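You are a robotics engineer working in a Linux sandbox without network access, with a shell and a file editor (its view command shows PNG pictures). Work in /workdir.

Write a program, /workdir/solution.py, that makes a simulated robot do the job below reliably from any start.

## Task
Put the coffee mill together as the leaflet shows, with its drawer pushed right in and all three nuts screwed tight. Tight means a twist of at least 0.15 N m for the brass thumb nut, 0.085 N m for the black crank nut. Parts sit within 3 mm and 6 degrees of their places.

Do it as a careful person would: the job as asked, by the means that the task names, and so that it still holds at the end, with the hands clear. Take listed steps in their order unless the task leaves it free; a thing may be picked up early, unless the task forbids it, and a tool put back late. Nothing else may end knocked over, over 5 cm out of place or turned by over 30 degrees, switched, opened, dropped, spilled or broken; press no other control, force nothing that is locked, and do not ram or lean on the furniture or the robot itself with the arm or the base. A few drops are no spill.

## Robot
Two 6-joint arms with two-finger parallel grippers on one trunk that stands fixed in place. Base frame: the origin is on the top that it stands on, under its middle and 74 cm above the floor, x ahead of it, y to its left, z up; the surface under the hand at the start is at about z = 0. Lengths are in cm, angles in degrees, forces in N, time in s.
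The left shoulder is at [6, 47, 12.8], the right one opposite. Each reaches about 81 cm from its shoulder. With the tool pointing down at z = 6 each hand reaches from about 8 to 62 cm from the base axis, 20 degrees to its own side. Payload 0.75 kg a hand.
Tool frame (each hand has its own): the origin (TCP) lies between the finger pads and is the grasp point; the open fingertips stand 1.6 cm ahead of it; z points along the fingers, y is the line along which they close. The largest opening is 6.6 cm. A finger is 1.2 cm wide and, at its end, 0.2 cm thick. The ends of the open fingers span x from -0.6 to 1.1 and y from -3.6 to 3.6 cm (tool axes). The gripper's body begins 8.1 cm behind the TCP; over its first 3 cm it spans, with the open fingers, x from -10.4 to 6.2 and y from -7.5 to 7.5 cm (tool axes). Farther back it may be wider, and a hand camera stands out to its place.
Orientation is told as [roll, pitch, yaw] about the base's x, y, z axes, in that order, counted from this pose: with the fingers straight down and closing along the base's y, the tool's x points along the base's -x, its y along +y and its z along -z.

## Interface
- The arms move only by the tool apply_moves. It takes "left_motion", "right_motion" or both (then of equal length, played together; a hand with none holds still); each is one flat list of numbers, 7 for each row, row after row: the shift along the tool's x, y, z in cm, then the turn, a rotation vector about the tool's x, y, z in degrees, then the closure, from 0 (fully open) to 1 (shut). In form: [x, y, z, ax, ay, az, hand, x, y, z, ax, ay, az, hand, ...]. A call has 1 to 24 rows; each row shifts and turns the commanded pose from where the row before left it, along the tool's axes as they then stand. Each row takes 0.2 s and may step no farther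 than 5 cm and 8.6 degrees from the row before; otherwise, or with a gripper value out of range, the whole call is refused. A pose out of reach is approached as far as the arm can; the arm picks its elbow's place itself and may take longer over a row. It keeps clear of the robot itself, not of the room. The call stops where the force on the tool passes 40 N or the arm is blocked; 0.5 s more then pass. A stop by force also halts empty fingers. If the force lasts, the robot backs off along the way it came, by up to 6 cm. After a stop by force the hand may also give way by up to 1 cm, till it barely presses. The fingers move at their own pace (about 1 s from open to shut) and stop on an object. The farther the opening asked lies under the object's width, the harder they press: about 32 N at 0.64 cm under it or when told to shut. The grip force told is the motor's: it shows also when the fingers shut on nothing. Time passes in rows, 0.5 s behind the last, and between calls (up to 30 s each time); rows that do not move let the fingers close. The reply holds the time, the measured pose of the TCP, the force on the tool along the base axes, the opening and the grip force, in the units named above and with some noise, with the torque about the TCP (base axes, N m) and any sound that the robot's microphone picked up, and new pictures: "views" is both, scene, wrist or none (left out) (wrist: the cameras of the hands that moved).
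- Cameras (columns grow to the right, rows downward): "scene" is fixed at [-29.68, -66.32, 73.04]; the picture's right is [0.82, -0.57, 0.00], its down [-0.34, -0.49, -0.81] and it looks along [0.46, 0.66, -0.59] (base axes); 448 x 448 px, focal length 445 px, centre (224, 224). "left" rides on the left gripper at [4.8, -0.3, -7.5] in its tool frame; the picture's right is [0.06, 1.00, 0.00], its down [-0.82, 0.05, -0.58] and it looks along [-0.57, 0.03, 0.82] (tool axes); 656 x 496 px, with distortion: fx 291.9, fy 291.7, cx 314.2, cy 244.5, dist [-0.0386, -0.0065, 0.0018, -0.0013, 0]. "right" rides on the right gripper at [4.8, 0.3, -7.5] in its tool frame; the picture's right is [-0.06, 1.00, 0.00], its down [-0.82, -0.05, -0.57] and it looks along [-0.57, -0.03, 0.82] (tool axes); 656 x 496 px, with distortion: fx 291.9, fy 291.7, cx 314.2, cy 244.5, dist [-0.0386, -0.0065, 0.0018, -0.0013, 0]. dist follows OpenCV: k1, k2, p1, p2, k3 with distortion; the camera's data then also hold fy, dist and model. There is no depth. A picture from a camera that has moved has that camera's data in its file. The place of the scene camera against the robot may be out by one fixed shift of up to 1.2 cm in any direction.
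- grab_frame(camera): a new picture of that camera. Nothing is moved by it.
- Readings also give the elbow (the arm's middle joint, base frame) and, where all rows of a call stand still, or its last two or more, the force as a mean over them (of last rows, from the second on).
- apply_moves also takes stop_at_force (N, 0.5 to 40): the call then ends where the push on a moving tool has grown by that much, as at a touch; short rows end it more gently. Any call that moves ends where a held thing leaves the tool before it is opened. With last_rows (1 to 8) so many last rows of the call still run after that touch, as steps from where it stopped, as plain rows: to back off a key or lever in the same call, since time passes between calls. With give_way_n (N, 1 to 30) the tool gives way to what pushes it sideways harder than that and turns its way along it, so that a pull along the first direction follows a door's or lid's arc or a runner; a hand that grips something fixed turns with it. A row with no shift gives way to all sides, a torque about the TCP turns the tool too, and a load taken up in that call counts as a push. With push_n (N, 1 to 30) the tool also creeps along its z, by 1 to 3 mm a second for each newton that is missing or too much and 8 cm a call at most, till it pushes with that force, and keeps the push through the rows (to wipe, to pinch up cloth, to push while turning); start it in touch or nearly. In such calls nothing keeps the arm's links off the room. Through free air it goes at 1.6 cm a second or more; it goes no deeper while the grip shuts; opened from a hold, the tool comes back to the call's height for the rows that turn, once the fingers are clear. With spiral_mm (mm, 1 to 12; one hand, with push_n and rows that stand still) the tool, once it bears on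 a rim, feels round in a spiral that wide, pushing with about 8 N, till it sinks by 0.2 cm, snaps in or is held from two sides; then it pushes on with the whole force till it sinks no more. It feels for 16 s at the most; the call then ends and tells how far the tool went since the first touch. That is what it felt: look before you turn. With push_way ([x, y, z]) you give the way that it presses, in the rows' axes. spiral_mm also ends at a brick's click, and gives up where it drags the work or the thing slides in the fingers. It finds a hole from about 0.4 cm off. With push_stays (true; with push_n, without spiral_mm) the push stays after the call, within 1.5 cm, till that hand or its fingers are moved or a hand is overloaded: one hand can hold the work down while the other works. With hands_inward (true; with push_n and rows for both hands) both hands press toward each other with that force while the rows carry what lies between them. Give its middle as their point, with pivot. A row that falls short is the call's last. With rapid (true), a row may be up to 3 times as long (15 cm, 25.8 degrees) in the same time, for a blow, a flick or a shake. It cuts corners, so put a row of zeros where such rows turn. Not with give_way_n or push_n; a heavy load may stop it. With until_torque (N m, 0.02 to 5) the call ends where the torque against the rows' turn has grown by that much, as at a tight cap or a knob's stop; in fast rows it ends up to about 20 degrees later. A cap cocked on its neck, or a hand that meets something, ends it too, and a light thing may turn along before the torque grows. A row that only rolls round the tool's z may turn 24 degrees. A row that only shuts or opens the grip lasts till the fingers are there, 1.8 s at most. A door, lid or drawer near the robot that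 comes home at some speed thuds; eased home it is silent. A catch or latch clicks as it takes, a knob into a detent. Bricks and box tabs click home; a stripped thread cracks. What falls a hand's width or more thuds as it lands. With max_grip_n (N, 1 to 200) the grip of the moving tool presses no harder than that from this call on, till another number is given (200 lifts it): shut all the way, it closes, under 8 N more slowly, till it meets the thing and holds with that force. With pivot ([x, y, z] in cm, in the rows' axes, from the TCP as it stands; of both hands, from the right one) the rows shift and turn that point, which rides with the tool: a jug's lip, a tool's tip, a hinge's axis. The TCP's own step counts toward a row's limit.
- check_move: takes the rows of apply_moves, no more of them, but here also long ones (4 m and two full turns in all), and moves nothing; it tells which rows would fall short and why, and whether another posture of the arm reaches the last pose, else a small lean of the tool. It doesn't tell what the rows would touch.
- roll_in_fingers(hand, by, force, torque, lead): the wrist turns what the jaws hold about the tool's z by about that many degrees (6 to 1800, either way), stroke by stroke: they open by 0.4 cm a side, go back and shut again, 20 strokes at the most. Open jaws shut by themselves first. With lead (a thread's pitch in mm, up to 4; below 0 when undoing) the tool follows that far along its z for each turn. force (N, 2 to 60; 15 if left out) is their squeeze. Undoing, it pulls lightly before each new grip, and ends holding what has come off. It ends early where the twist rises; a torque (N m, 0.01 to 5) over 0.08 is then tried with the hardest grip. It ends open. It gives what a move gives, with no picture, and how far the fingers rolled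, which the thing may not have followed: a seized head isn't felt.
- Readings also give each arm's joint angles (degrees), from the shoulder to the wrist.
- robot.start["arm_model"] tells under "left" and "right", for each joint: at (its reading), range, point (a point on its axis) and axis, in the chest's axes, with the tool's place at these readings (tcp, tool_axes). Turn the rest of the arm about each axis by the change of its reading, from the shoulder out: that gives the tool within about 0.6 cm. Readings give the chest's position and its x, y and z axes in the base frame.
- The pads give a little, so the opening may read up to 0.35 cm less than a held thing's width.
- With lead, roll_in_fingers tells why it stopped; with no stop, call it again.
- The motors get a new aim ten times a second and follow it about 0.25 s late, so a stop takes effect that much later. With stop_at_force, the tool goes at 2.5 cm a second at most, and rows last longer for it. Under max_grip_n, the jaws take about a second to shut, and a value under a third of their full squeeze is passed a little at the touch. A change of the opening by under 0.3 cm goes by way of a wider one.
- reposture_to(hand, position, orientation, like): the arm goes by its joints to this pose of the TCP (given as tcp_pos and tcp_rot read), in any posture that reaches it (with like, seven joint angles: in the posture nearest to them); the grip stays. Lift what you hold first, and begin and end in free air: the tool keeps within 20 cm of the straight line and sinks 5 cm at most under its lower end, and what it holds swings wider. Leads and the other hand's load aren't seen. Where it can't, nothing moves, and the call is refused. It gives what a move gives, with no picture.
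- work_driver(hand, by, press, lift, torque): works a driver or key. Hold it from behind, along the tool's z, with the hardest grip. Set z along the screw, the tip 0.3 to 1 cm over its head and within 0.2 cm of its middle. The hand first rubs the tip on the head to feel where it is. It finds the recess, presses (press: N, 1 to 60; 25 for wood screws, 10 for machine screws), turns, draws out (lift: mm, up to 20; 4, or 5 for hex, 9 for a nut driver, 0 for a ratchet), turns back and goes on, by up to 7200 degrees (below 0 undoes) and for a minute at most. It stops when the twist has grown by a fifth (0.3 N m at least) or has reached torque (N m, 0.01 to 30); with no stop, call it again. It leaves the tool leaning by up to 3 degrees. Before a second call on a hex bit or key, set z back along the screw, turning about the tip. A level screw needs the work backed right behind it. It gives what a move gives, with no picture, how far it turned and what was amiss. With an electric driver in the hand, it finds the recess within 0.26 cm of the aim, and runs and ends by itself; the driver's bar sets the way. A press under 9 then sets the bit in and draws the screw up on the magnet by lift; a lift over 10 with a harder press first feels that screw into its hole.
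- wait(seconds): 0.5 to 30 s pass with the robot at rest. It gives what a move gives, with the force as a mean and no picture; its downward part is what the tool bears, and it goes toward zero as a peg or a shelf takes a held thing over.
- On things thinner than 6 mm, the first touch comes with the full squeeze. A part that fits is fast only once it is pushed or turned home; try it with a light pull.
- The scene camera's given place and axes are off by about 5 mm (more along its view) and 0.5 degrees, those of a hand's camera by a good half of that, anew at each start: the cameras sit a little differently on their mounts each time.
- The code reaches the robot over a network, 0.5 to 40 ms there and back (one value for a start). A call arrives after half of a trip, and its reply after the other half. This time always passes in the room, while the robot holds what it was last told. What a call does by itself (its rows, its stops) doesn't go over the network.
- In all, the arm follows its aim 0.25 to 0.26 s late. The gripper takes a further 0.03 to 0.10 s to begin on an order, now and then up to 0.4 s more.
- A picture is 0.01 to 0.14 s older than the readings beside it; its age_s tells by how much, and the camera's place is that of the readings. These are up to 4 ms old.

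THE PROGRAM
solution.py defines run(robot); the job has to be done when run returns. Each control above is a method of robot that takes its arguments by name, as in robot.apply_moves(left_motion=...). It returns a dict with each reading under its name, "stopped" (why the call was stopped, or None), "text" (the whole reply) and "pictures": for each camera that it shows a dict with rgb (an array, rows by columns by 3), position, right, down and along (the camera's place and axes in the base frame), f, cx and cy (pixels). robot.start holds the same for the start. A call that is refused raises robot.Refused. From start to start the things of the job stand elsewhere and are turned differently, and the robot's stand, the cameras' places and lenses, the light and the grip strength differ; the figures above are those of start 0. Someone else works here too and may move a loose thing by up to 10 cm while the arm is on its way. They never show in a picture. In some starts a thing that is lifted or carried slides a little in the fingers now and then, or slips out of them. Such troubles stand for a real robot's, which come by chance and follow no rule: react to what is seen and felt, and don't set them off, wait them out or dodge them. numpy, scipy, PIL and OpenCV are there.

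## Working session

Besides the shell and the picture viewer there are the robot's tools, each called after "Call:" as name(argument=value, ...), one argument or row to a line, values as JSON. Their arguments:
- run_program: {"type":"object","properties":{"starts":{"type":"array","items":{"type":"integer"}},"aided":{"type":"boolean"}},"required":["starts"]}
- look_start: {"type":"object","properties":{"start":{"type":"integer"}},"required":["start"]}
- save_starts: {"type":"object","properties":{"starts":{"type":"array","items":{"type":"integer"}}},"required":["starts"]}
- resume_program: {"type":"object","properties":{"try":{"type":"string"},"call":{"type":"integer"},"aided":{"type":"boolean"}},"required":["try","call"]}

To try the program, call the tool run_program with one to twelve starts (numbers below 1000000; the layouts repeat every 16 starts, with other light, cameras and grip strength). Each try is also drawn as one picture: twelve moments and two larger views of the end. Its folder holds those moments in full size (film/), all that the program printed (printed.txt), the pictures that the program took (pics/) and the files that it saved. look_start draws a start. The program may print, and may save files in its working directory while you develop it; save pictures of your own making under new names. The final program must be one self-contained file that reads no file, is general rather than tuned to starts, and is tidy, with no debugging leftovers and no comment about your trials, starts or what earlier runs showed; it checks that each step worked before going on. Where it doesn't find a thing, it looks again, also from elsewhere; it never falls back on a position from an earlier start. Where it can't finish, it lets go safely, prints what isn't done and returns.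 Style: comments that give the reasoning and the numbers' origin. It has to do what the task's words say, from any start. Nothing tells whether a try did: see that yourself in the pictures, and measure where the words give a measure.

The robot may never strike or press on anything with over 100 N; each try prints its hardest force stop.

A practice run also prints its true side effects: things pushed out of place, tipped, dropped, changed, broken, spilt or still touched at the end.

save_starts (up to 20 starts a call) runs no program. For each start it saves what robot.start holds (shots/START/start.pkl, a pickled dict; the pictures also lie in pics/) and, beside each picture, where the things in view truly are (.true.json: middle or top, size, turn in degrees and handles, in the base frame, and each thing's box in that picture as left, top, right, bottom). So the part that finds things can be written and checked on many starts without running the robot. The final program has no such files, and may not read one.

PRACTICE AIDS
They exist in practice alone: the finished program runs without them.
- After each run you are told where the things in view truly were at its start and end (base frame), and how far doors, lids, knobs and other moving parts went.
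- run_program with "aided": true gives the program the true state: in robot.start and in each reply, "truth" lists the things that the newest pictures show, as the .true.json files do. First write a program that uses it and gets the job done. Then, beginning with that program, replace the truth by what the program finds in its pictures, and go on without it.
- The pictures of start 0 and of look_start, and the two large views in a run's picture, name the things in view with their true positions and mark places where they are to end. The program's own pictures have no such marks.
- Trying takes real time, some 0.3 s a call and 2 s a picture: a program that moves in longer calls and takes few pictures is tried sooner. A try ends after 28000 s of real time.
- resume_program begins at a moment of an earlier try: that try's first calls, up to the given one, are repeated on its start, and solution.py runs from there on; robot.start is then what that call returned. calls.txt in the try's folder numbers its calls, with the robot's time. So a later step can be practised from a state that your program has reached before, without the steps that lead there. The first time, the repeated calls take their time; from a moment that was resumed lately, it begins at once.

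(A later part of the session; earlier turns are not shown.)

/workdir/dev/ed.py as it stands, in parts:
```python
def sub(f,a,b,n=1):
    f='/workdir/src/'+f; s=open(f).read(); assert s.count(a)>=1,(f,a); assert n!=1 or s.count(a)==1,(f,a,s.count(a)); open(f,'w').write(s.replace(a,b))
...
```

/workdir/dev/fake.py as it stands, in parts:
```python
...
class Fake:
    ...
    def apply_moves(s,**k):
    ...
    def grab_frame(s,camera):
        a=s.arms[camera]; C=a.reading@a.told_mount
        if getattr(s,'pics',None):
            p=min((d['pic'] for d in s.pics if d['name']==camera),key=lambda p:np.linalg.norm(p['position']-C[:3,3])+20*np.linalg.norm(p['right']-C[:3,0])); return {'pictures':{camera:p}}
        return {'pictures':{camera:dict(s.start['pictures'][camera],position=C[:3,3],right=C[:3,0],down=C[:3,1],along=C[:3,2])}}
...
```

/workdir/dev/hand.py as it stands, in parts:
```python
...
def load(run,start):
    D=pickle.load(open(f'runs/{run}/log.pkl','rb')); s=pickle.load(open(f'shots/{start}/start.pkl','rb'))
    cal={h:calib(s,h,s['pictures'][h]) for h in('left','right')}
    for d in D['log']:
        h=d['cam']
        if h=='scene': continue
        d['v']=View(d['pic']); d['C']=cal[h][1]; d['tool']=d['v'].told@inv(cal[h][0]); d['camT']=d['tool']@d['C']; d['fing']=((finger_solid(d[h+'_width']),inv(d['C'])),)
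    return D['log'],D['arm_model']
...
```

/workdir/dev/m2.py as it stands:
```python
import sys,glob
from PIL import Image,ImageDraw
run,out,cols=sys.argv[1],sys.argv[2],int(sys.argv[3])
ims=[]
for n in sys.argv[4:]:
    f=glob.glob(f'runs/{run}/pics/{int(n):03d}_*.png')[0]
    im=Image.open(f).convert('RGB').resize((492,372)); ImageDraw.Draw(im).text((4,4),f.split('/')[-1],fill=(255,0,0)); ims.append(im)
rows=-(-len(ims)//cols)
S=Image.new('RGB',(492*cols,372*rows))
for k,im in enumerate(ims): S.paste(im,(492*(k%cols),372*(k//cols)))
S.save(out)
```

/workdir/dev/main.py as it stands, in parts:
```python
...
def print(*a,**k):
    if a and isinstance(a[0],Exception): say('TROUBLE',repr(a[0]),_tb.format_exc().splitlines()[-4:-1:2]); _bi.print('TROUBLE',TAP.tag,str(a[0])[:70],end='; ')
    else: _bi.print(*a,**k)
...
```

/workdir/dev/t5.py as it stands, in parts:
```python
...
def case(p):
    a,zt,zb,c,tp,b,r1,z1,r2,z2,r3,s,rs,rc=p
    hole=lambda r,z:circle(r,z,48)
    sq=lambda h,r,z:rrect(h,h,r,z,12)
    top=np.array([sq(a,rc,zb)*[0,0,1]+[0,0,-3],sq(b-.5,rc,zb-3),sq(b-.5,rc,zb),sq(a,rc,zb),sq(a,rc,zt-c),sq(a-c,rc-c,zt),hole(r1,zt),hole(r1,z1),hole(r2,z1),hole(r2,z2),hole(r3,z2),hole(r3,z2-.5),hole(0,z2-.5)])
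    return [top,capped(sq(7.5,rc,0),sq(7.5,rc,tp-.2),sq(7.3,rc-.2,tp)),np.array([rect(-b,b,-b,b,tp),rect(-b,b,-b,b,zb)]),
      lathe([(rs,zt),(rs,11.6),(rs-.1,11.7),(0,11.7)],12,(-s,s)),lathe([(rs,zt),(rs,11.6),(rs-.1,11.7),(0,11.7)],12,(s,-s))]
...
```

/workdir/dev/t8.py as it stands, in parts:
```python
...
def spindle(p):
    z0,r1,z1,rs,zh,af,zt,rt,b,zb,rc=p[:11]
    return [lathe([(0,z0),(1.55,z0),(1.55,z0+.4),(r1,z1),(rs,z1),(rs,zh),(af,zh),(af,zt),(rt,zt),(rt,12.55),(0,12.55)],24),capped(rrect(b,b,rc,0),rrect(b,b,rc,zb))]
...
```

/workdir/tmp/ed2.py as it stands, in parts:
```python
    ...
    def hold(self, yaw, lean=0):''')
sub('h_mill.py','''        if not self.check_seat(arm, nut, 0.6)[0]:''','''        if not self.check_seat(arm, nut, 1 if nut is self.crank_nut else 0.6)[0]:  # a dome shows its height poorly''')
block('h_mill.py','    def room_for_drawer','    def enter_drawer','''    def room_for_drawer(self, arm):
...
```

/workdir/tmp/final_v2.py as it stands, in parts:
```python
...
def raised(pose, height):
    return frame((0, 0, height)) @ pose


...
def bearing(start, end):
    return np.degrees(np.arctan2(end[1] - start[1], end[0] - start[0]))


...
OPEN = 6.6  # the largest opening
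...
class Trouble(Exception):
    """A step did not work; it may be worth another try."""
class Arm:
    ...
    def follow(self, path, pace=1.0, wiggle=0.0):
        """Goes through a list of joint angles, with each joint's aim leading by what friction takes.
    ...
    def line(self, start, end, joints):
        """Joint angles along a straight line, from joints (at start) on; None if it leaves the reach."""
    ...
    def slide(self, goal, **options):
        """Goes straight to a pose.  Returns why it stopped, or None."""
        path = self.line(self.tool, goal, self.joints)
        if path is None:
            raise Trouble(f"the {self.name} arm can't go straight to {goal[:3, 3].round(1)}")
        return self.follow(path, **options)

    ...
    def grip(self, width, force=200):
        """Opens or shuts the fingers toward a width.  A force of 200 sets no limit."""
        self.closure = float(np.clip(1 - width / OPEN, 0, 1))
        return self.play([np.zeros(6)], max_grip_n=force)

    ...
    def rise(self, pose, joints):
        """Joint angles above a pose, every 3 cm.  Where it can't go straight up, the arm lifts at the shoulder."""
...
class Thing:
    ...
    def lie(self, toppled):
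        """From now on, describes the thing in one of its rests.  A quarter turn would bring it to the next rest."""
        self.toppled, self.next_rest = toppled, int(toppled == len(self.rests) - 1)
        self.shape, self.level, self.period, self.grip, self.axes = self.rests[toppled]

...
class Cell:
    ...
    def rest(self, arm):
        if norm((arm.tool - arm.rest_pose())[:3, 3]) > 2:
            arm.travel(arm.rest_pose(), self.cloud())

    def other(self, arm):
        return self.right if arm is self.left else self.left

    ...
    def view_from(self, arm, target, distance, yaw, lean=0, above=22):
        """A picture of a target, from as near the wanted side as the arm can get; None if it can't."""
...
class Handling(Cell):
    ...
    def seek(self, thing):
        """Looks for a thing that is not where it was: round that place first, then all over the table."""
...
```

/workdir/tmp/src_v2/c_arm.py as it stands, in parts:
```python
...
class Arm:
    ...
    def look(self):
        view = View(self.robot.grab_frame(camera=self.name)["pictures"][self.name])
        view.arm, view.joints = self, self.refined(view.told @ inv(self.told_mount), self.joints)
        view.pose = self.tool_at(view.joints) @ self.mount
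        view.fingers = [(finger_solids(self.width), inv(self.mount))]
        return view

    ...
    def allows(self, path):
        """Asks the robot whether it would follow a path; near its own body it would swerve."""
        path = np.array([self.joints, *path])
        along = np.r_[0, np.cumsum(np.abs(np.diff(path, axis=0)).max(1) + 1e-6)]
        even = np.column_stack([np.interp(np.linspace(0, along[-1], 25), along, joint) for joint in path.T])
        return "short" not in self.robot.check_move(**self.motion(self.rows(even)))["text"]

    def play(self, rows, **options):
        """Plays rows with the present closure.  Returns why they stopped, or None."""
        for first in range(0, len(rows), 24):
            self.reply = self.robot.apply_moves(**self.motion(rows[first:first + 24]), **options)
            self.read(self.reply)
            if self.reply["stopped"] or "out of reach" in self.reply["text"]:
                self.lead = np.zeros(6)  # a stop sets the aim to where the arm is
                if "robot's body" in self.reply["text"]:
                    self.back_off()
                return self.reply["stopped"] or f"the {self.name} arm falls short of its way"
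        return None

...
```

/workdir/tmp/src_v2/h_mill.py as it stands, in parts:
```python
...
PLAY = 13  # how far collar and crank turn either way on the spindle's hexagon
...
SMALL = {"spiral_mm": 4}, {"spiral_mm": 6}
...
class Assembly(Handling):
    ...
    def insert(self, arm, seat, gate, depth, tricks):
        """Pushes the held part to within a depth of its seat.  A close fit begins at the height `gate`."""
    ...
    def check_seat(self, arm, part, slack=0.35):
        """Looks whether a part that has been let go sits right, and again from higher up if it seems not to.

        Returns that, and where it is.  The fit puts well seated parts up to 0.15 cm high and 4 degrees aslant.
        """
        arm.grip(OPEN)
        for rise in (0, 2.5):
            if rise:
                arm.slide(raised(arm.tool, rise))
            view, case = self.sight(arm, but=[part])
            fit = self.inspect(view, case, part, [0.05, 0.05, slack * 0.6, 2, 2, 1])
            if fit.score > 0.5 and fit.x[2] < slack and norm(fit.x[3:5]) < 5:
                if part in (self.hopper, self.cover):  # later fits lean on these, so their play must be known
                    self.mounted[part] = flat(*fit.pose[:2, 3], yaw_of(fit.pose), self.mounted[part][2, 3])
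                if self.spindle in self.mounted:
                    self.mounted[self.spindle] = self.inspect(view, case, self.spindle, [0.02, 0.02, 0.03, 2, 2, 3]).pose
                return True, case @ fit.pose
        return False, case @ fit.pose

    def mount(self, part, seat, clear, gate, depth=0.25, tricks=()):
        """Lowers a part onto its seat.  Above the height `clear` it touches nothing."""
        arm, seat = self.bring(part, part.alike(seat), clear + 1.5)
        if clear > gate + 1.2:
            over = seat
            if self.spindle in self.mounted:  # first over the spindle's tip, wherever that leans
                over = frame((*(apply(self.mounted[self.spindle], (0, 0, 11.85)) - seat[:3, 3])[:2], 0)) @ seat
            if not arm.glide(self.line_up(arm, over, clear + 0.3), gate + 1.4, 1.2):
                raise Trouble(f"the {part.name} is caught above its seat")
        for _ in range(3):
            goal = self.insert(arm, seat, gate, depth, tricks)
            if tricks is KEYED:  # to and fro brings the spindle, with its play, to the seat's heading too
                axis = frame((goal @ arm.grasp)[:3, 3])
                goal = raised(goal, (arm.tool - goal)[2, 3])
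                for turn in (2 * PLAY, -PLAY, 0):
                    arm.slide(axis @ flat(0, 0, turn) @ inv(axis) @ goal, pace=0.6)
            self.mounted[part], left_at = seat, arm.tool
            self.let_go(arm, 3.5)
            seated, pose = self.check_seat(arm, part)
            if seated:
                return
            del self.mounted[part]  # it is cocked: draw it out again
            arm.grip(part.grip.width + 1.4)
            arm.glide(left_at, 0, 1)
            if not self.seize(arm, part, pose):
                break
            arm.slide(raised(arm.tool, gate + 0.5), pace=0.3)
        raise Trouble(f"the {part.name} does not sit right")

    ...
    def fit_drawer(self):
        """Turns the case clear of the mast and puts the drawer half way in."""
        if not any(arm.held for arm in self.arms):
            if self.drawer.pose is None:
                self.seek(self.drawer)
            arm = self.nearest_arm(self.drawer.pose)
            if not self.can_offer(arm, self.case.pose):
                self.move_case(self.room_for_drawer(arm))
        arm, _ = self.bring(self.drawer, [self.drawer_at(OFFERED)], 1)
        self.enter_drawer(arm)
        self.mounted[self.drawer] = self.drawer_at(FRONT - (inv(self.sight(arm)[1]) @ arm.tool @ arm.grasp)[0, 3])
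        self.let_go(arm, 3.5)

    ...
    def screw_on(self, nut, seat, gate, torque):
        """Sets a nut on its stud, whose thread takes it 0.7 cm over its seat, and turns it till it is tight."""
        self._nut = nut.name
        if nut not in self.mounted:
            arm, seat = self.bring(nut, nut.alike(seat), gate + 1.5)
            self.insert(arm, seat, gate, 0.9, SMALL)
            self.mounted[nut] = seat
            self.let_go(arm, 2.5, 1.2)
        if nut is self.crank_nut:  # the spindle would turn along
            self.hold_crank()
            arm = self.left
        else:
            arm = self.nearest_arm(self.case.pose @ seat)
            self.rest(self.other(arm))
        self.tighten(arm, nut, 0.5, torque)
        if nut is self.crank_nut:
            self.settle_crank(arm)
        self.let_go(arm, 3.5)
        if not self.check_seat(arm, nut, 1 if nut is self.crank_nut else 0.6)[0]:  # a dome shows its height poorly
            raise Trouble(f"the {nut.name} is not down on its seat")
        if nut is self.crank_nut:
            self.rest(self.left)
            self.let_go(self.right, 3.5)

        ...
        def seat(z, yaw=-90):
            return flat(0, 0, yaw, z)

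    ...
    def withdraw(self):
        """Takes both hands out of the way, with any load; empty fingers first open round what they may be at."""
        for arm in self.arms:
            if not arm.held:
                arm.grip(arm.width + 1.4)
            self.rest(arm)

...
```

View /workdir/tmp/b208.png

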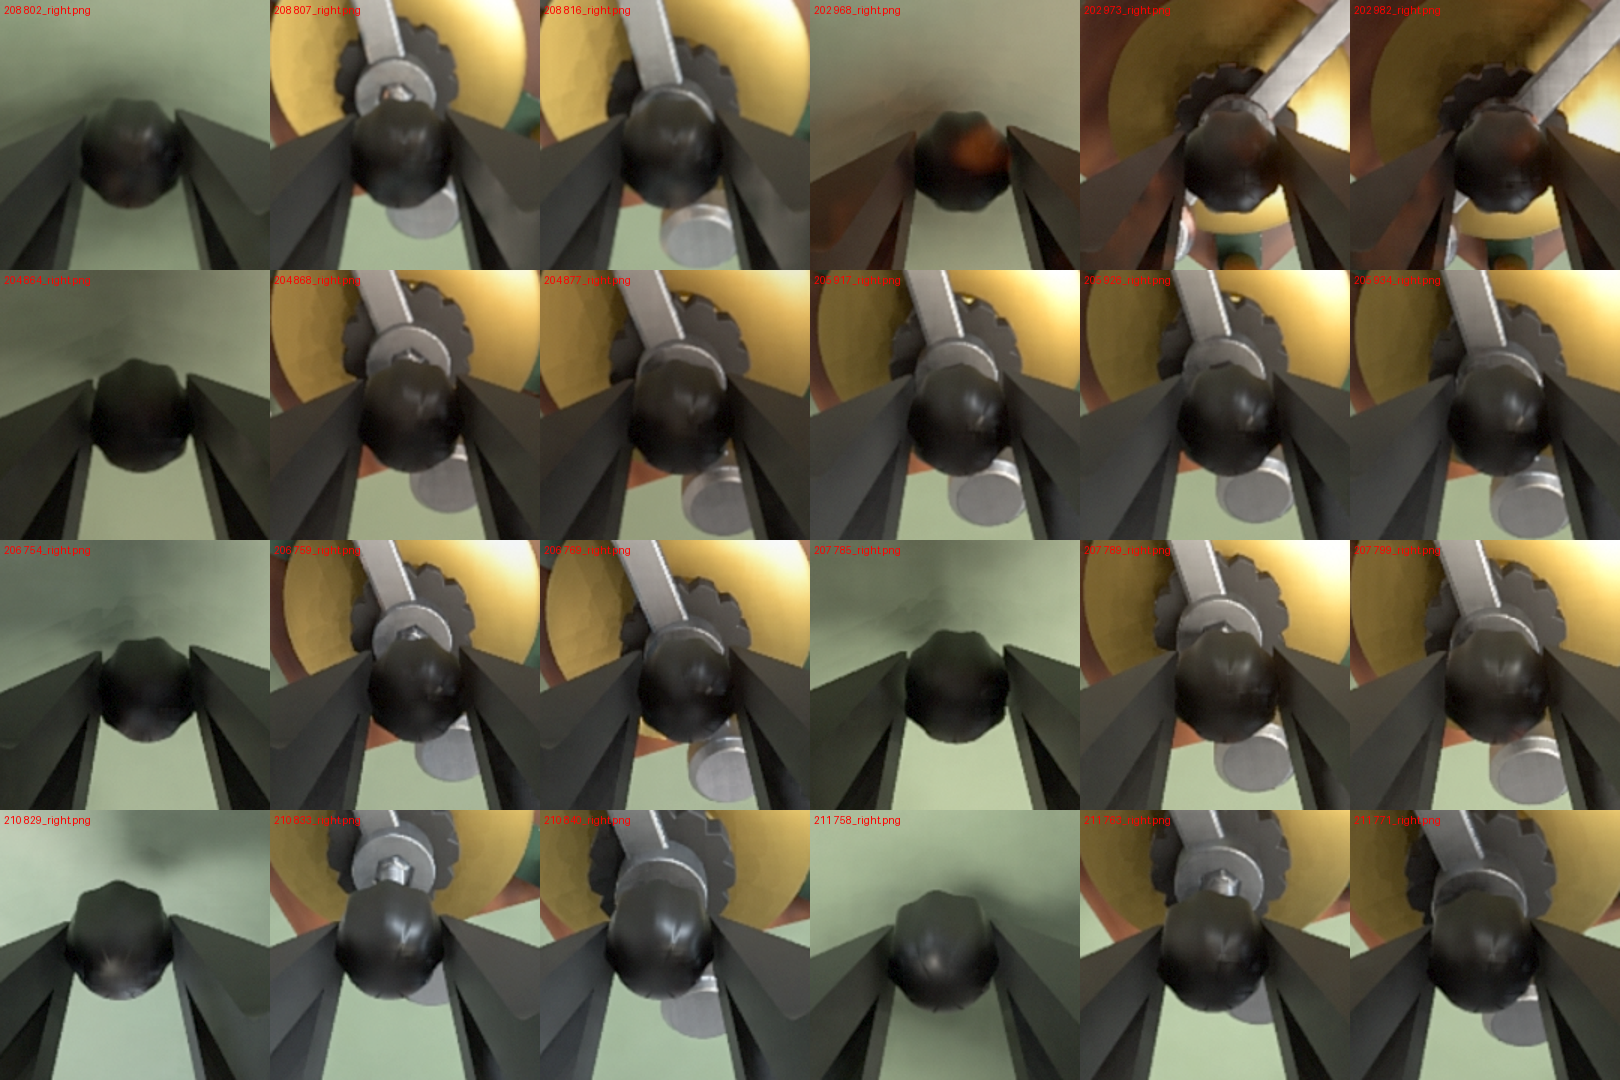

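```bash
cd /workdir; cat dev/main.py; cat dev/ed.py; sed -n 1,200p src/e_find.py | sed -n '/^class Search/,$p'; ls runs/040_start208/film
```

```text
_run=run
def print(*a,**k):
    if a and isinstance(a[0],Exception): say('TROUBLE',repr(a[0]),_tb.format_exc().splitlines()[-4:-1:2]); _bi.print('TROUBLE',TAP.tag,str(a[0])[:70],end='; ')
    else: _bi.print(*a,**k)
def run(robot):
    global Assembly
    cfg=_js.load(open('/workdir/tmp/dev.json')); Class=Assembly; c,label=begin(robot,Assembly); TAP.fits=[]; TAP.cell=c; t0=_tm.process_time()
    cfg.update(cfg.get(_os.getcwd().split('start')[-1],{})); TAP.cap=cfg.get('cap',1e9)
    steps=c.steps(); names=[n for n,_ in steps]
    steps=[(n,f) for n,f in steps[names.index(label)+1 if label else 0:names.index(cfg.get('until',names[-1]))+1] if not any(n.startswith(s) for s in cfg.get('skip',()))]
    def tagged(name,f):
        def g():
            TAP.tag=name; f(); say('DONE',name,'cpu %.0f'%(_tm.process_time()-t0)); checkpoint(c,name)
        return g
    c.steps=lambda:[(n,tagged(n,f)) for n,f in steps]
    Assembly=lambda robot:c
    try: _run(robot); _bi.print('t %.0f'%TAP.t)
    except Exception as e:
        say(_tb.format_exc()); _bi.print('FAILED',TAP.tag,repr(e)[:150])
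    finally: Assembly=Class; finish()
def sub(f,a,b,n=1):
    f='/workdir/src/'+f; s=open(f).read(); assert s.count(a)>=1,(f,a); assert n!=1 or s.count(a)==1,(f,a,s.count(a)); open(f,'w').write(s.replace(a,b))
def block(f,start,end,new):
    f='/workdir/src/'+f; s=open(f).read(); assert s.count(start)==1,(f,start,s.count(start)); i=s.index(start); j=s.index(end,i+1) if end else len(s); open(f,'w').write(s[:i]+new+s[j:])
class Search:
    """Seeks things on the table in a set of pictures.  known: (shape, pose) of what is accounted for."""

    def __init__(self, views, known):
        self.views, self.known = views, []
        self.hidden = [finger_mask(view) for view in views]
        for shape, pose in known:
            self.account_for(shape, pose)
        self.colours = [colour_maps(view, hidden) for view, hidden in zip(views, self.hidden)]

    def account_for(self, shape, pose):
        self.known.append((shape, pose))
        for view, hidden in zip(self.views, self.hidden):
            hidden |= cv2.dilate(view.cover(shape, inv(view.pose) @ pose), np.ones((3, 3), np.uint8))

    def evidence(self, thing):
        """A place counts if no picture shows bare table there, and if it shows the right colour."""
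        maps = np.ma.masked_invalid([seen_on_map(view, (colours["any"], colours[thing.colour]), thing.level, hidden)
                                     for view, colours, hidden in zip(self.views, self.colours, self.hidden)])
        return np.where(FREE, ((maps[:, 0].min(0) + maps[:, 1].mean(0)) / 2).filled(np.nan), np.nan)

    def shown(self, shape, pose):
        """(view, share of the shape in sight, its colours) for the three pictures that show it best."""
        found = []
        for view, colours, hidden in zip(self.views, self.colours, self.hidden):
            points = apply(inv(view.pose) @ pose, shape.cloud)
            pixels = view.pixels(points)
            column, row = np.round(pixels[view.within(pixels) & (points[:, 2] > 1)]).astype(int).T
            free = hidden[row, column] == 0
            share = free.sum() / len(points)
            if share > 0.4:
                found.append((share ** 2 / norm(points.mean(0)), view,
00_0s.png
01_43s.png
02_102s.png
03_143s.png
04_208s.png
05_321s.png
06_443s.png
07_689s.png
08_806s.png
09_942s.png
10_1162s.png
11_1308s.png
```

```bash
cd /workdir; python dev/m2.py 040_start208 tmp/c208.png 3 867 872 876 879 883 886 889 892 926; sed -n 790,880p runs/040_start208/calls.txt | sed 's/apply_moves/A/; s/check_move/c/; s/grab_frame/G/; s/ s / /' | tr '\n' ';'
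```

```text
790 899.4 A;791 900.6 A;792 901.5 A;793 902.4 A;794 902.4 G;795 903.4 A;796 904.4 A;797 905.3 A;798 906.2 A;799 907.1 A;800 908.1 A;801 909.0 A;802 909.9 A;803 910.8 A;804 913.9 A;805 914.8 A;806 914.9 c;807 919.6 A;808 920.5 A;809 920.6 c;810 925.3 A;811 925.4 c;812 925.4 c;813 930.1 A;814 930.1 G;815 930.2 c;816 930.3 c;817 930.3 c;818 934.5 A;819 934.5 G;820 934.8 c;821 934.8 c;822 937.8 A;823 937.8 G;824 937.9 c;825 940.6 A;826 940.6 G;827 940.7 c;828 942.4 A;829 942.4 G;830 942.5 c;831 945.5 A;832 945.5 G;833 945.5 c;834 947.7 A;835 947.7 G;836 947.8 c;837 949.7 A;838 949.7 G;839 957.7 A;840 959.5 A;841 959.6 c;842 962.3 A;843 962.4 c;844 966.7 A;845 966.7 G;846 966.8 c;847 970.3 A;848 970.3 G;849 970.6 c;850 973.1 A;851 973.2 G;852 973.3 c;853 976.2 A;854 976.2 G;855 976.3 c;856 978.0 A;857 978.0 G;858 978.1 c;859 981.0 A;860 981.0 G;861 981.1 c;862 983.0 A;863 983.0 G;864 983.1 c;865 985.0 A;866 985.0 G;867 985.7 c;868 988.4 A;869 988.5 c;870 992.2 A;871 992.2 G;872 992.3 c;873 995.2 A;874 995.3 G;875 995.3 c;876 997.0 A;877 997.1 G;878 997.1 c;879 1000.0 A;880 1000.1 G;
```

View /workdir/tmp/c208.png

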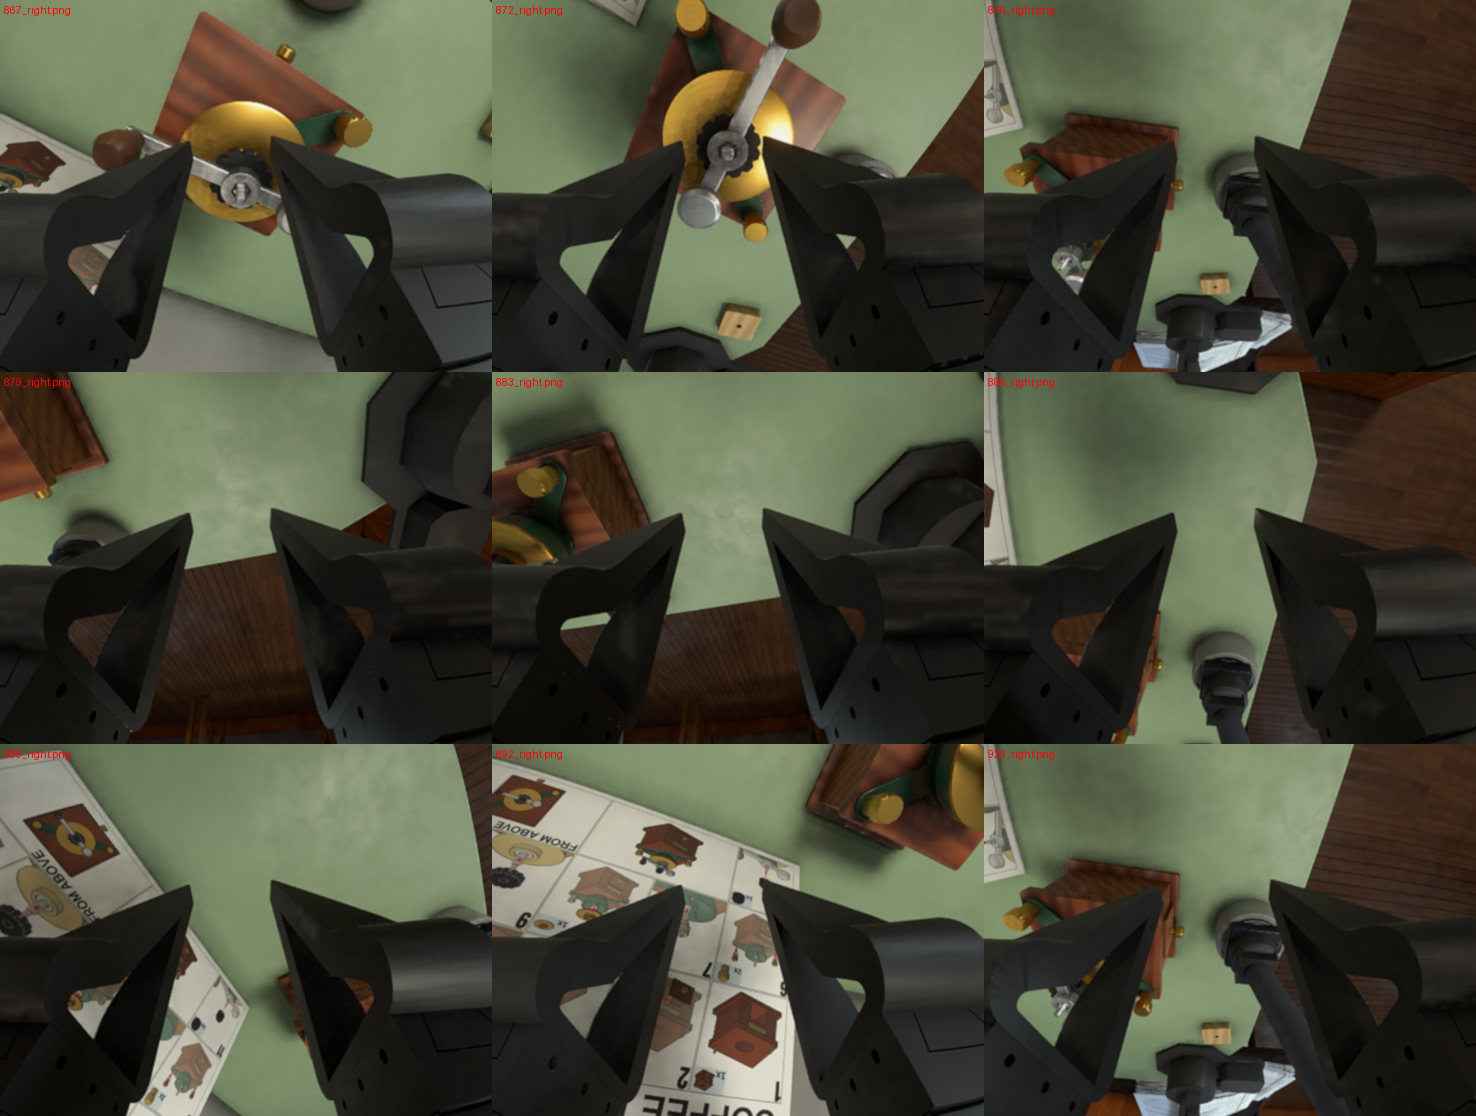

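```bash
cd /workdir; cat > solution.py <<'E'
import numpy as np
def run(robot):
    def show(tag):
        o=robot.grab_frame(camera='right')
        print(tag,[(t['name'][-9:],t['centre'],t['tilt'],t['foot_top_z']) for t in o.get('truth',[]) if any(k in t['name'] for k in('crank','burr spindle','collar'))])
    show('held')
    o=robot.apply_moves(right_motion=[0,0,0,0,0,0,1-3.3/6.6],max_grip_n=200); print(o['text'][:900])
    show('open')
    o=robot.apply_moves(right_motion=[0,0,-0.85,0,0,0,1-3.3/6.6]*3+[0,0,0,0,0,0,1-3.3/6.6]); print([l for l in o['text'].splitlines() if not l.startswith(('left','right','chest'))])
    show('up')
E
```

```text
(no output)
```

Call:
resume_program(
  try="040_start208",
  call=764,
  aided=true,
)

```text
start 208: the program ran to its end; ended at 867 s after 5 calls; force stops 0; side effects: none; picture: runs/041_start208/film.png
truly, at the start (base frame, cm): small grounds drawer middle [9.1, 15.6, 2.4], turned -88.0 degrees; steel burr spindle middle [1.5, 29.5, 6.6], turned -79.0 degrees; grey ring burr middle [12.3, 27.6, 1.1], turned -86.0 degrees; green iron hopper middle [27.8, 21.8, 2.0], turned -92.0 degrees; white bearing bush middle [14.3, -25.2, 1.0], turned -126.0 degrees; brass hopper cover middle [23.4, -15.8, 0.6], turned -102.0 degrees; black notched collar middle [18.8, -30.9, 0.5], turned -74.0 degrees; balanced steel crank middle [13.9, -15.5, 1.6], turned -98.0 degrees; brass thumb nut middle [8.4, -8.2, 1.3], turned -90.0 degrees; brass thumb nut middle [-2.2, -17.1, 1.3], turned -64.0 degrees; black crank nut middle [2.6, -12.1, 1.0], turned -107.0 degrees; leaflet middle [41.2, -26.6, 13.3], turned -93.0 degrees; cherry mill case middle [18.5, 2.0, 5.9], turned -90.0 degrees
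truly, at the end (base frame, cm): small grounds drawer middle [16.1, -0.1, 3.6], turned -92.0 degrees; steel burr spindle middle [18.6, -0.3, 12.2], turned 26.0 degrees; grey ring burr middle [18.6, -0.3, 9.7], turned -93.0 degrees; green iron hopper middle [18.6, -0.3, 12.0], turned 133.0 degrees; brass hopper cover middle [18.6, -0.3, 14.6], turned -72.0 degrees; black notched collar middle [18.6, -0.3, 15.7], turned -34.0 degrees; balanced steel crank middle [18.6, -1.4, 17.7], turned -93.0 degrees; brass thumb nut middle [13.2, 5.5, 11.8], turned -7.0 degrees; brass thumb nut middle [24.0, -6.0, 11.8], turned -67.0 degrees; black crank nut middle [8.8, -27.7, 1.1], turned -121.0 degrees; cherry mill case middle [18.6, -0.3, 5.9], turned -92.0 degrees; leaflet middle [41.2, -26.6, 13.3], turned -93.0 degrees; beech spindle block middle [1.5, 29.7, 0.9], turned -79.0 degrees
held [('r spindle', [18.6, -0.3, 12.2], 0, [6.3, 18.2]), ('ed collar', [18.6, -0.4, 15.7], 0, [15.2, 16.1]), ('eel crank', [18.6, -1.4, 17.7], 0, [16.1, 19.2]), ('crank nut', [18.5, -0.7, 19.1], 2, [18.1, 20.2])]
t: 865.5
left_tcp_pos: [30.88, 41.65, 20.5]
left_tcp_rot: [0.5, 2.3, -10.7]
left_wrist_force: [-0.2, -0.1, -0.1]
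left_mean force: [0.2, -0.08, -0.25]
left_ft_torque: [-0.03, -0.03, 0.01]
left_width: 6.58
left_finger_force: 0.0
left_joint angles: [12.5, -18.0, 0.0, 113.2, -0.4, 87.2, 1.7]
left_elbow: [2.68, 47.88, 43.27]
right_tcp_pos: [18.55, -0.27, 19.76]
right_tcp_rot: [-0.6, -2.0, 78.6]
right_wrist_force: [-0.7, 0.2, -0.8]
right_mean force: [0.83, 3.42, 1.53]
right_ft_torque: [0.21, 0.04, 0.02]
right_width: 3.37
right_finger_force: 0.2
right_joint angles: [75.1, 24.3, 0.0, 61.8, -0.4, 91.9, -3.5]
right_elbow: [11.01, -29.85, 37.76]
right joints allow a turn about the tool's z of: [170.0, -170.0]
chest position: [0.0, -0.01, 12.8]
chest axes: [[1.0, 0.0, 0.0], [0.0, 1.0, 0.0], [0.0, 0.0, 1.0]]
open [('r spindle', [18.6, -0.3, 12.2], 0, [6.3, 18.2]), ('ed collar', [18.6, -0.3, 15.7], 0, [15.2, 16.1]), ('eel crank', [18.6, -1.4, 17.7], 0, [16.1, 19.2]), ('crank nut', [3.8, -19.8, 2.8], 56, [1.0, 4.5])]
['t: 866.8']
up [('r spindle', [18.6, -0.3, 12.2], 0, [6.3, 18.2]), ('ed collar', [18.6, -0.3, 15.7], 0, [15.2, 16.1]), ('eel crank', [18.6, -1.4, 17.7], 0, [16.1, 19.2]), ('crank nut', [8.8, -27.7, 1.1], 75, [-0.3, 2.4])]
```

```bash
cd /workdir; cp tmp/final_v2.py solution.py; for r in runs/03[35]_start*; do awk '/DONE crank cpu/{f=1} f&&/SUNK|press |inspect.*crank \(|check_load/{print} /FORK/{f=0}' $r/trace.txt | grep SUNK | sed 's/  */ /g' | cut -c1-150; done
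```

```text
[743 863] SUNK 0.499 [ 0.08 0.04 0.51 0.79 -0.29 -0.23] TRUE [18.5, -0.2] y-90 t1 z17.8
[755 856] SUNK 0.756 [ 0.01 -0.07 0.7 1.37 0.42 0.03] TRUE [18.2, -0.1] y-101 t0 z17.8
[810 964] SUNK 0.557 [-0.11 -0.02 0.52 -0.74 1.04 0.4 ] TRUE [17.7, -1.2] y158 t0 z17.8
[731 835] SUNK 0.643 [ 0.01 0.1 0.66 -0.03 1.24 0.15] TRUE [17.8, 0.7] y148 t0 z17.8
[746 895] SUNK 0.566 [ 0.08 0.07 0.55 0.42 -0.48 0.53] TRUE [18.4, 0.2] y-18 t0 z17.8
[718 834] SUNK 0.556 [-0. 0.01 0.58 0.11 0.01 0.25] TRUE [18.6, 0.1] y-89 t0 z17.8
[747 844] SUNK 0.505 [ 0.16 -0.06 0.52 -0.31 -0.82 0.61] TRUE [18.4, -1.2] y37 t0 z17.8
[753 864] SUNK 0.698 [ 0.01 -0.1 0.73 0.8 0.9 0.07] TRUE [18.4, -0.3] y-150 t2 z17.8
[759 858] SUNK 0.618 [0.01 0.1 0.58 1.37 0.46 0.31] TRUE [18.4, -0.1] y-99 t1 z17.8
[693 793] SUNK 0.688 [-0.02 0.11 0.7 1.07 -0.2 -0. ] TRUE [18.2, -0.6] y-114 t1 z17.8
[857 981] SUNK 0.698 [ 0.04 -0.04 0.71 -0.58 0.71 -0.04] TRUE [18.7, 0.0] y148 t1 z17.8
[731 896] SUNK 0.612 [-0.08 0.01 0.61 0.68 0.01 0.46] TRUE [18.4, 0.1] y-102 t1 z17.8
[841 961] SUNK 0.718 [ 0.01 -0.01 0.7 0.59 -0.04 -0.1 ] TRUE [18.3, 0.0] y-73 t0 z17.8
[693 818] SUNK 0.676 [0.05 0.02 0.72 0.83 0.03 0.05] TRUE [18.5, -0.1] y-126 t0 z17.8
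[760 882] SUNK 0.723 [ 0.02 -0. 0.72 1.71 -0.19 0.06] TRUE [18.2, -0.2] y-95 t1 z17.8
[775 897] SUNK 0.743 [-0.01 0. 0.8 1.3 0.36 0.13] TRUE [18.2, 0.1] y-83 t1 z17.8
[822 1007] SUNK 0.737 [-0.02 0.04 0.68 1.04 -0.08 0.28] TRUE [17.7, -1.0] y-87 t1 z17.8
[753 885] SUNK 0.444 [-0.11 0.07 0.47 0.56 0.56 -0.17] TRUE [18.2, -1.1] y-141 t0 z17.8
[754 897] SUNK 0.513 [-0.18 -0.05 0.48 -0.58 0.46 -0.38] TRUE [18.6, -0.2] y162 t1 z17.8
[758 878] SUNK 0.677 [ 0.03 0.04 0.71 0.29 -0.18 -0.46] TRUE [18.2, 0.0] y-74 t1 z17.8
[754 868] SUNK 0.676 [-0.01 0.02 0.64 0.71 -0.05 -0.1 ] TRUE [18.1, -0.2] y-94 t0 z17.8
```

```bash
cd /workdir; cat > tmp/e3.py <<'E'
import sys; sys.path.insert(0,'dev')
from ed import *
f='h_mill.py'
sub(f,'''            if rise:
                arm.slide(raised(arm.tool, rise))
''','''            if rise:
                arm.follow(arm.line(arm.tool, raised(arm.tool, rise), arm.joints) or arm.rise(arm.tool, arm.joints)[:2])
''')
sub(f,'''[0.05, 0.05, slack * 0.6, 2, 2, 1])''','''[0.05, 0.05, slack * 0.6, 2, 2, PLAY / 2 if part is self.crank else 1])''')
sub(f,'''    def mount(self, part, seat, clear, gate, depth=0.25, tricks=()):
        """Lowers a part onto its seat.  Above the height `clear` it touches nothing."""
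''','''    def lies_seated(self, part, seat):
        """Finds a missing part.  True if it is on its seat, to which the spindle guides what falls over it.

        An empty seat has edges much like the part's own, so the table comes first unless the part was put on the seat.
        """
        try:
            if self.mounted.pop(part, None) is None:
                self.seek(part)
                return False
        except Trouble as trouble:
            print(trouble)
        part.lie(0)
        target = (self.case.pose @ seat)[:3, 3]
        for arm in self.arms:
            self.rest(self.other(arm))
            self.mounted[part] = seat
            if self.view_from(arm, target, 21, bearing(arm.hinges[0], target), above=16) and self.check_seat(arm, part)[0]:
                return True
            del self.mounted[part]
        raise Trouble(f"the {part.name} is not on its seat")

    def mount(self, part, seat, clear, gate, depth=0.25, tricks=()):
        """Lowers a part onto its seat.  Above the height `clear` it touches nothing."""
        if part.pose is None and not any(arm.held for arm in self.arms) and self.lies_seated(part, seat):
            return
''')
sub(f,'''            self.insert(arm, seat, gate, 0.9, SMALL)
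''','''            # The crank nut's height reads 0.63 +- 0.1 cm on its thread, and only 0.35 cm more on top of the spindle.
            self.insert(arm, seat, gate, 0.78 if nut is self.crank_nut else 0.9, SMALL)
''')
sub(f,'''        if not any(arm.held for arm in self.arms):
            self.withdraw()
        if self.case_lost:''','''        if not any(arm.held for arm in self.arms):
            self.withdraw()
            for arm in self.arms:  # half shut, the fingers would hide much of what is sought
                arm.grip(OPEN)
        if self.case_lost:''')
E
python tmp/e3.py && sh dev/final.sh && cp solution.py tmp/final_v3.py; diff tmp/final_v2.py solution.py | grep -c '^[<>]'; grep -n -A3 '^def bearing' solution.py
```

```text
final built 2101 lines; longest 127
32
73:def bearing(start, end):
74-    return np.degrees(np.arctan2(end[1] - start[1], end[0] - start[0]))
75-
76-
```

Call:
run_program(
  starts=[219,224,225,228,229],
)

```text
start 219: the program ran to its end; ended at 1109 s after 890 calls; force stops 0; side effects: none; picture: runs/042_start219/film.png
truly, at the start (base frame, cm): small grounds drawer middle [13.0, 17.1, 2.4], turned -65.0 degrees; steel burr spindle middle [5.0, 30.6, 6.6], turned -95.0 degrees; grey ring burr middle [24.6, 31.8, 1.1], turned -61.0 degrees; green iron hopper middle [34.5, 16.1, 2.0], turned -87.0 degrees; white bearing bush middle [3.1, -26.4, 1.0], turned -53.0 degrees; brass hopper cover middle [21.6, -16.6, 0.6], turned -114.0 degrees; black notched collar middle [23.3, -28.1, 0.5], turned -75.0 degrees; balanced steel crank middle [10.0, -15.1, 1.6], turned -100.0 degrees; brass thumb nut middle [7.9, -5.3, 1.3], turned -96.0 degrees; brass thumb nut middle [-2.9, -17.2, 1.3], turned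 -65.0 degrees; black crank nut middle [7.8, -29.9, 1.0], turned -64.0 degrees; leaflet middle [40.0, -24.1, 13.3], turned -89.0 degrees; cherry mill case middle [18.5, 2.0, 5.9], turned -90.0 degrees
truly, at the end (base frame, cm): small grounds drawer middle [16.2, -0.2, 3.6], turned -90.0 degrees; green iron hopper middle [18.6, -0.3, 12.0], turned 135.0 degrees; brass hopper cover middle [18.6, -0.3, 14.6], turned -83.0 degrees; black notched collar middle [18.6, -0.2, 15.7], turned -28.0 degrees; balanced steel crank middle [18.6, -1.2, 17.7], turned -88.0 degrees; brass thumb nut middle [13.1, 5.4, 11.8], turned 81.0 degrees; brass thumb nut middle [24.3, -5.9, 11.8], turned -66.0 degrees; black crank nut middle [18.6, -0.2, 18.2], turned 177.0 degrees; leaflet middle [40.0, -24.1, 13.3], turned -89.0 degrees; beech spindle block middle [5.0, 30.7, 0.9], turned -95.0 degrees
The mill is put together.

start 224: the program ran to its end; ended at 1028 s after 876 calls; force stops 0; side effects: none; picture: runs/042_start224/film.png
truly, at the start (base frame, cm): small grounds drawer middle [9.1, 15.6, 2.4], turned -88.0 degrees; steel burr spindle middle [1.5, 29.5, 6.6], turned -79.0 degrees; grey ring burr middle [12.3, 27.6, 1.1], turned -86.0 degrees; green iron hopper middle [27.8, 21.8, 2.0], turned -92.0 degrees; white bearing bush middle [14.3, -25.2, 1.0], turned -126.0 degrees; brass hopper cover middle [23.4, -15.8, 0.6], turned -102.0 degrees; black notched collar middle [18.8, -30.9, 0.5], turned -74.0 degrees; balanced steel crank middle [13.9, -15.5, 1.6], turned -98.0 degrees; brass thumb nut middle [8.4, -8.2, 1.3], turned -90.0 degrees; brass thumb nut middle [-2.2, -17.1, 1.3], turned -64.0 degrees; leaflet middle [41.2, -26.6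, 13.3], turned -93.0 degrees; cherry mill case middle [18.5, 2.0, 5.9], turned -90.0 degrees
truly, at the end (base frame, cm): small grounds drawer middle [15.7, 0.0, 3.6], turned -90.0 degrees; green iron hopper middle [18.1, -0.1, 12.0], turned 135.0 degrees; brass hopper cover middle [18.1, -0.1, 14.6], turned -66.0 degrees; black notched collar middle [18.1, 0.0, 15.7], turned -29.0 degrees; balanced steel crank middle [18.1, -1.0, 17.7], turned -90.0 degrees; brass thumb nut middle [12.6, 5.6, 11.8], turned -169.0 degrees; brass thumb nut middle [23.7, -5.6, 11.8], turned -63.0 degrees; black crank nut middle [18.1, 0.0, 18.2], turned -90.0 degrees; leaflet middle [41.2, -26.6, 13.3], turned -93.0 degrees; beech spindle block middle [1.5, 29.6, 0.9], turned -79.0 degrees
stopped in row 8 (left hand): the held thing left the tool; the commanded pose is now the measured one
the hopper has left the fingers
The mill is put together.

start 225: the program ran to its end; ended at 1007 s after 836 calls; force stops 0; side effects: none; picture: runs/042_start225/film.png
truly, at the start (base frame, cm): small grounds drawer middle [10.5, 16.7, 2.4], turned -90.0 degrees; steel burr spindle middle [1.1, 28.6, 6.6], turned -66.0 degrees; grey ring burr middle [11.0, 34.2, 1.1], turned -94.0 degrees; green iron hopper middle [23.8, 22.7, 2.0], turned -95.0 degrees; white bearing bush middle [20.2, -20.6, 1.0], turned -92.0 degrees; brass hopper cover middle [23.8, -13.1, 0.6], turned -86.0 degrees; black notched collar middle [20.5, -26.7, 0.5], turned -92.0 degrees; balanced steel crank middle [15.8, -16.8, 1.6], turned -87.0 degrees; brass thumb nut middle [9.2, -11.1, 1.3], turned -103.0 degrees; black crank nut middle [2.5, -28.1, 1.0], turned -71.0 degrees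; leaflet middle [41.1, -31.1, 13.3], turned -88.0 degrees; cherry mill case middle [18.5, 2.0, 5.9], turned -90.0 degrees
truly, at the end (base frame, cm): small grounds drawer middle [16.0, 0.0, 3.6], turned -90.0 degrees; green iron hopper middle [18.4, 0.0, 12.0], turned 135.0 degrees; brass hopper cover middle [18.4, 0.0, 14.6], turned -147.0 degrees; black notched collar middle [18.5, 0.0, 15.7], turned -97.0 degrees; balanced steel crank middle [18.3, -1.0, 17.6], turned -96.0 degrees; brass thumb nut middle [12.8, 5.5, 11.8], turned -91.0 degrees; brass thumb nut middle [24.1, -5.6, 11.8], turned -101.0 degrees; black crank nut middle [18.4, 0.0, 18.2], turned -103.0 degrees; leaflet middle [41.1, -31.1, 13.3], turned -88.0 degrees; beech spindle block middle [1.2, 28.8, 0.9], turned -66.0 degrees
The mill is put together.

start 228: the program ran to its end; ended at 219 s after 166 calls; force stops 0; side effects: none; picture: runs/042_start228/film.png
truly, at the start (base frame, cm): small grounds drawer middle [6.3, 16.7, 2.4], turned -83.0 degrees; steel burr spindle middle [4.7, 27.3, 6.6], turned -115.0 degrees; grey ring burr middle [14.2, 27.4, 1.1], turned -72.0 degrees; green iron hopper middle [32.3, 24.0, 2.0], turned -91.0 degrees; white bearing bush middle [11.7, -28.3, 1.0], turned -101.0 degrees; brass hopper cover middle [23.2, -17.0, 0.6], turned -92.0 degrees; black notched collar middle [20.3, -29.6, 0.5], turned -109.0 degrees; balanced steel crank middle [12.1, -15.1, 1.6], turned -123.0 degrees; brass thumb nut middle [7.3, -5.5, 1.3], turned -63.0 degrees; brass thumb nut middle [-1.1, -18.9, 1.3], turned -72.0 degrees; black crank nut middle [1.1, -25.0, 1.0], turned -54.0 degrees; leaflet middle [41.3, -30.7, 13.3], turned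 -91.0 degrees
truly, at the end (base frame, cm): small grounds drawer middle [6.3, 16.7, 2.4], turned -83.0 degrees; steel burr spindle middle [4.7, 27.3, 6.6], turned -115.0 degrees; grey ring burr middle [14.2, 27.4, 1.1], turned -72.0 degrees; green iron hopper middle [32.3, 24.0, 2.0], turned -91.0 degrees; white bearing bush middle [11.7, -28.3, 1.0], turned -101.0 degrees; brass hopper cover middle [23.2, -17.0, 0.6], turned -92.0 degrees; black notched collar middle [20.3, -29.6, 0.5], turned -109.0 degrees; balanced steel crank middle [12.1, -15.1, 1.6], turned -123.0 degrees; brass thumb nut middle [7.3, -5.5, 1.3], turned -63.0 degrees; brass thumb nut middle [-1.1, -18.9, 1.3], turned -72.0 degrees; black crank nut middle [1.1, -25.0, 1.0], turned -54.0 degrees; leaflet middle [41.3, -30.7, 13.3], turned -91.0 degrees; beech spindle block middle [4.7, 27.3, 0.9], turned -115.0 degrees; cherry mill case middle [18.5, 2.0, 5.9], turned -90.0 degrees
the fingers don't get into the case's bore
the fingers don't get into the case's bore
the fingers don't get into the case's bore
the fingers don't get into the case's bore
the case has not followed the hand
the fingers don't get into the case's bore
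Not done: parts within reach, drawer, drawer right in, case back in its place, spindle, ring burr, hopper, first thumb nut, second thumb nut, bush, cover, collar, crank, crank nut, hands clear

start 229: the program ran to its end; ended at 1135 s after 885 calls; force stops 0; side effects: none; picture: runs/042_start229/film.png
truly, at the start (base frame, cm): small grounds drawer middle [13.4, 17.6, 2.4], turned -92.0 degrees; steel burr spindle middle [6.0, 34.6, 6.6], turned -58.0 degrees; grey ring burr middle [20.0, 29.2, 1.1], turned -60.0 degrees; green iron hopper middle [37.1, 13.5, 2.0], turned -57.0 degrees; white bearing bush middle [5.2, -25.1, 1.0], turned -109.0 degrees; brass hopper cover middle [19.8, -15.0, 0.6], turned -101.0 degrees; black notched collar middle [21.4, -30.6, 0.5], turned -115.0 degrees; balanced steel crank middle [9.2, -15.8, 1.6], turned -111.0 degrees; brass thumb nut middle [-3.6, -15.8, 1.3], turned -87.0 degrees; leaflet middle [41.3, -21.9, 13.3], turned -87.0 degrees; beech spindle block middle [6.0, 34.6, 0.9], turned -58.0 degrees
truly, at the end (base frame, cm): small grounds drawer middle [15.8, 0.0, 3.6], turned -91.0 degrees; green iron hopper middle [18.4, -0.1, 12.0], turned -46.0 degrees; brass hopper cover middle [18.4, -0.1, 14.6], turned 52.0 degrees; black notched collar middle [18.4, 0.0, 15.7], turned -100.0 degrees; balanced steel crank middle [18.3, -1.0, 17.7], turned -95.0 degrees; brass thumb nut middle [12.8, 5.5, 11.8], turned 126.0 degrees; brass thumb nut middle [23.8, -5.8, 11.8], turned -104.0 degrees; black crank nut middle [18.4, 0.0, 18.2], turned -11.0 degrees; leaflet middle [41.3, -21.9, 13.3], turned -87.0 degrees; beech spindle block middle [6.0, 34.7, 0.9], turned -58.0 degrees
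The mill is put together.
```

```bash
cd /workdir; stat -c '%y %n' runs/042_start*/film.png runs/042_start*/solution.py runs/041*/film.png | cut -c12-19,36-; ls runs/042_start228/pics/*.png | xargs -n1 basename | sed 's/.png//; s/_left/L/; s/_right/R/' | tr '\n' ' '; n=$(ls runs/042_start228/pics/*_left.png | xargs -n1 basename | cut -c1-3 | awk '$1>72' | head -6); python dev/m2.py 042_start228 tmp/a228.png 3 $n; for k in $n; do python -c "
import json;j=json.load(open('runs/042_start228/pics/${k}_left.json'));print('$k',j['position'],j['along'])"; done; sed -n 58,110p runs/042_start228/calls.txt | sed 's/apply_moves/A/; s/check_move/c/; s/grab_frame/G/; s/ s / /' | tr '\n' ';'
```

```text
00:00:00 runs/042_start219/film.png
00:00:00 runs/042_start224/film.png
00:00:00 runs/042_start225/film.png
00:00:00 runs/042_start228/film.png
00:00:00 runs/042_start229/film.png
20:03:31 runs/042_start219/solution.py
20:03:55 runs/042_start224/solution.py
20:03:33 runs/042_start225/solution.py
20:03:33 runs/042_start228/solution.py
20:03:34 runs/042_start229/solution.py
00:00:00 runs/041_start208/film.png
000L 000R 000_scene 006L 009L 013L 016L 020L 023L 026L 030L 033L 042R 045R 049R 052R 056R 059R 062R 066R 069R 076L 096L 117L 137L 155L 168L 178L 076 [12.79, 6.03, 20.79] [0.0777, -0.5724, -0.8163]
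096 [12.89, 5.88, 20.8] [0.0826, -0.5757, -0.8134]
117 [12.8, 6.03, 20.54] [0.0864, -0.5694, -0.8176]
137 [12.98, 5.86, 20.37] [0.0921, -0.5676, -0.8181]
155 [13.02, 5.97, 20.57] [0.0841, -0.5709, -0.8167]
168 [12.96, 5.91, 21.22] [0.0738, -0.575, -0.8148]
58 55.8 G;59 55.9 c;60 57.8 A;61 57.8 G;62 72.8 c;63 75.5 A;64 75.5 c;65 80.0 A;66 80.0 G;67 81.0 A;68 81.9 A;69 82.8 A;70 83.7 A;71 84.7 A;72 85.6 A;73 86.5 A;74 87.4 A;75 88.1 A;76 88.2 c;77 93.1 A;78 93.8 A;79 94.5 A;80 95.2 A;81 100.2 c;82 104.7 A;83 104.7 G;84 105.7 A;85 106.6 A;86 107.5 A;87 108.4 A;88 109.3 A;89 110.2 A;90 111.1 A;91 112.0 A;92 112.8 A;93 112.8 c;94 117.8 A;95 118.5 A;96 119.2 A;97 119.9 A;98 123.8 c;99 128.3 A;100 128.3 G;101 129.3 A;102 130.2 A;103 131.1 A;104 132.0 A;105 132.9 A;106 133.8 A;107 134.8 A;108 135.7 A;109 136.4 A;110 136.4 c;
```

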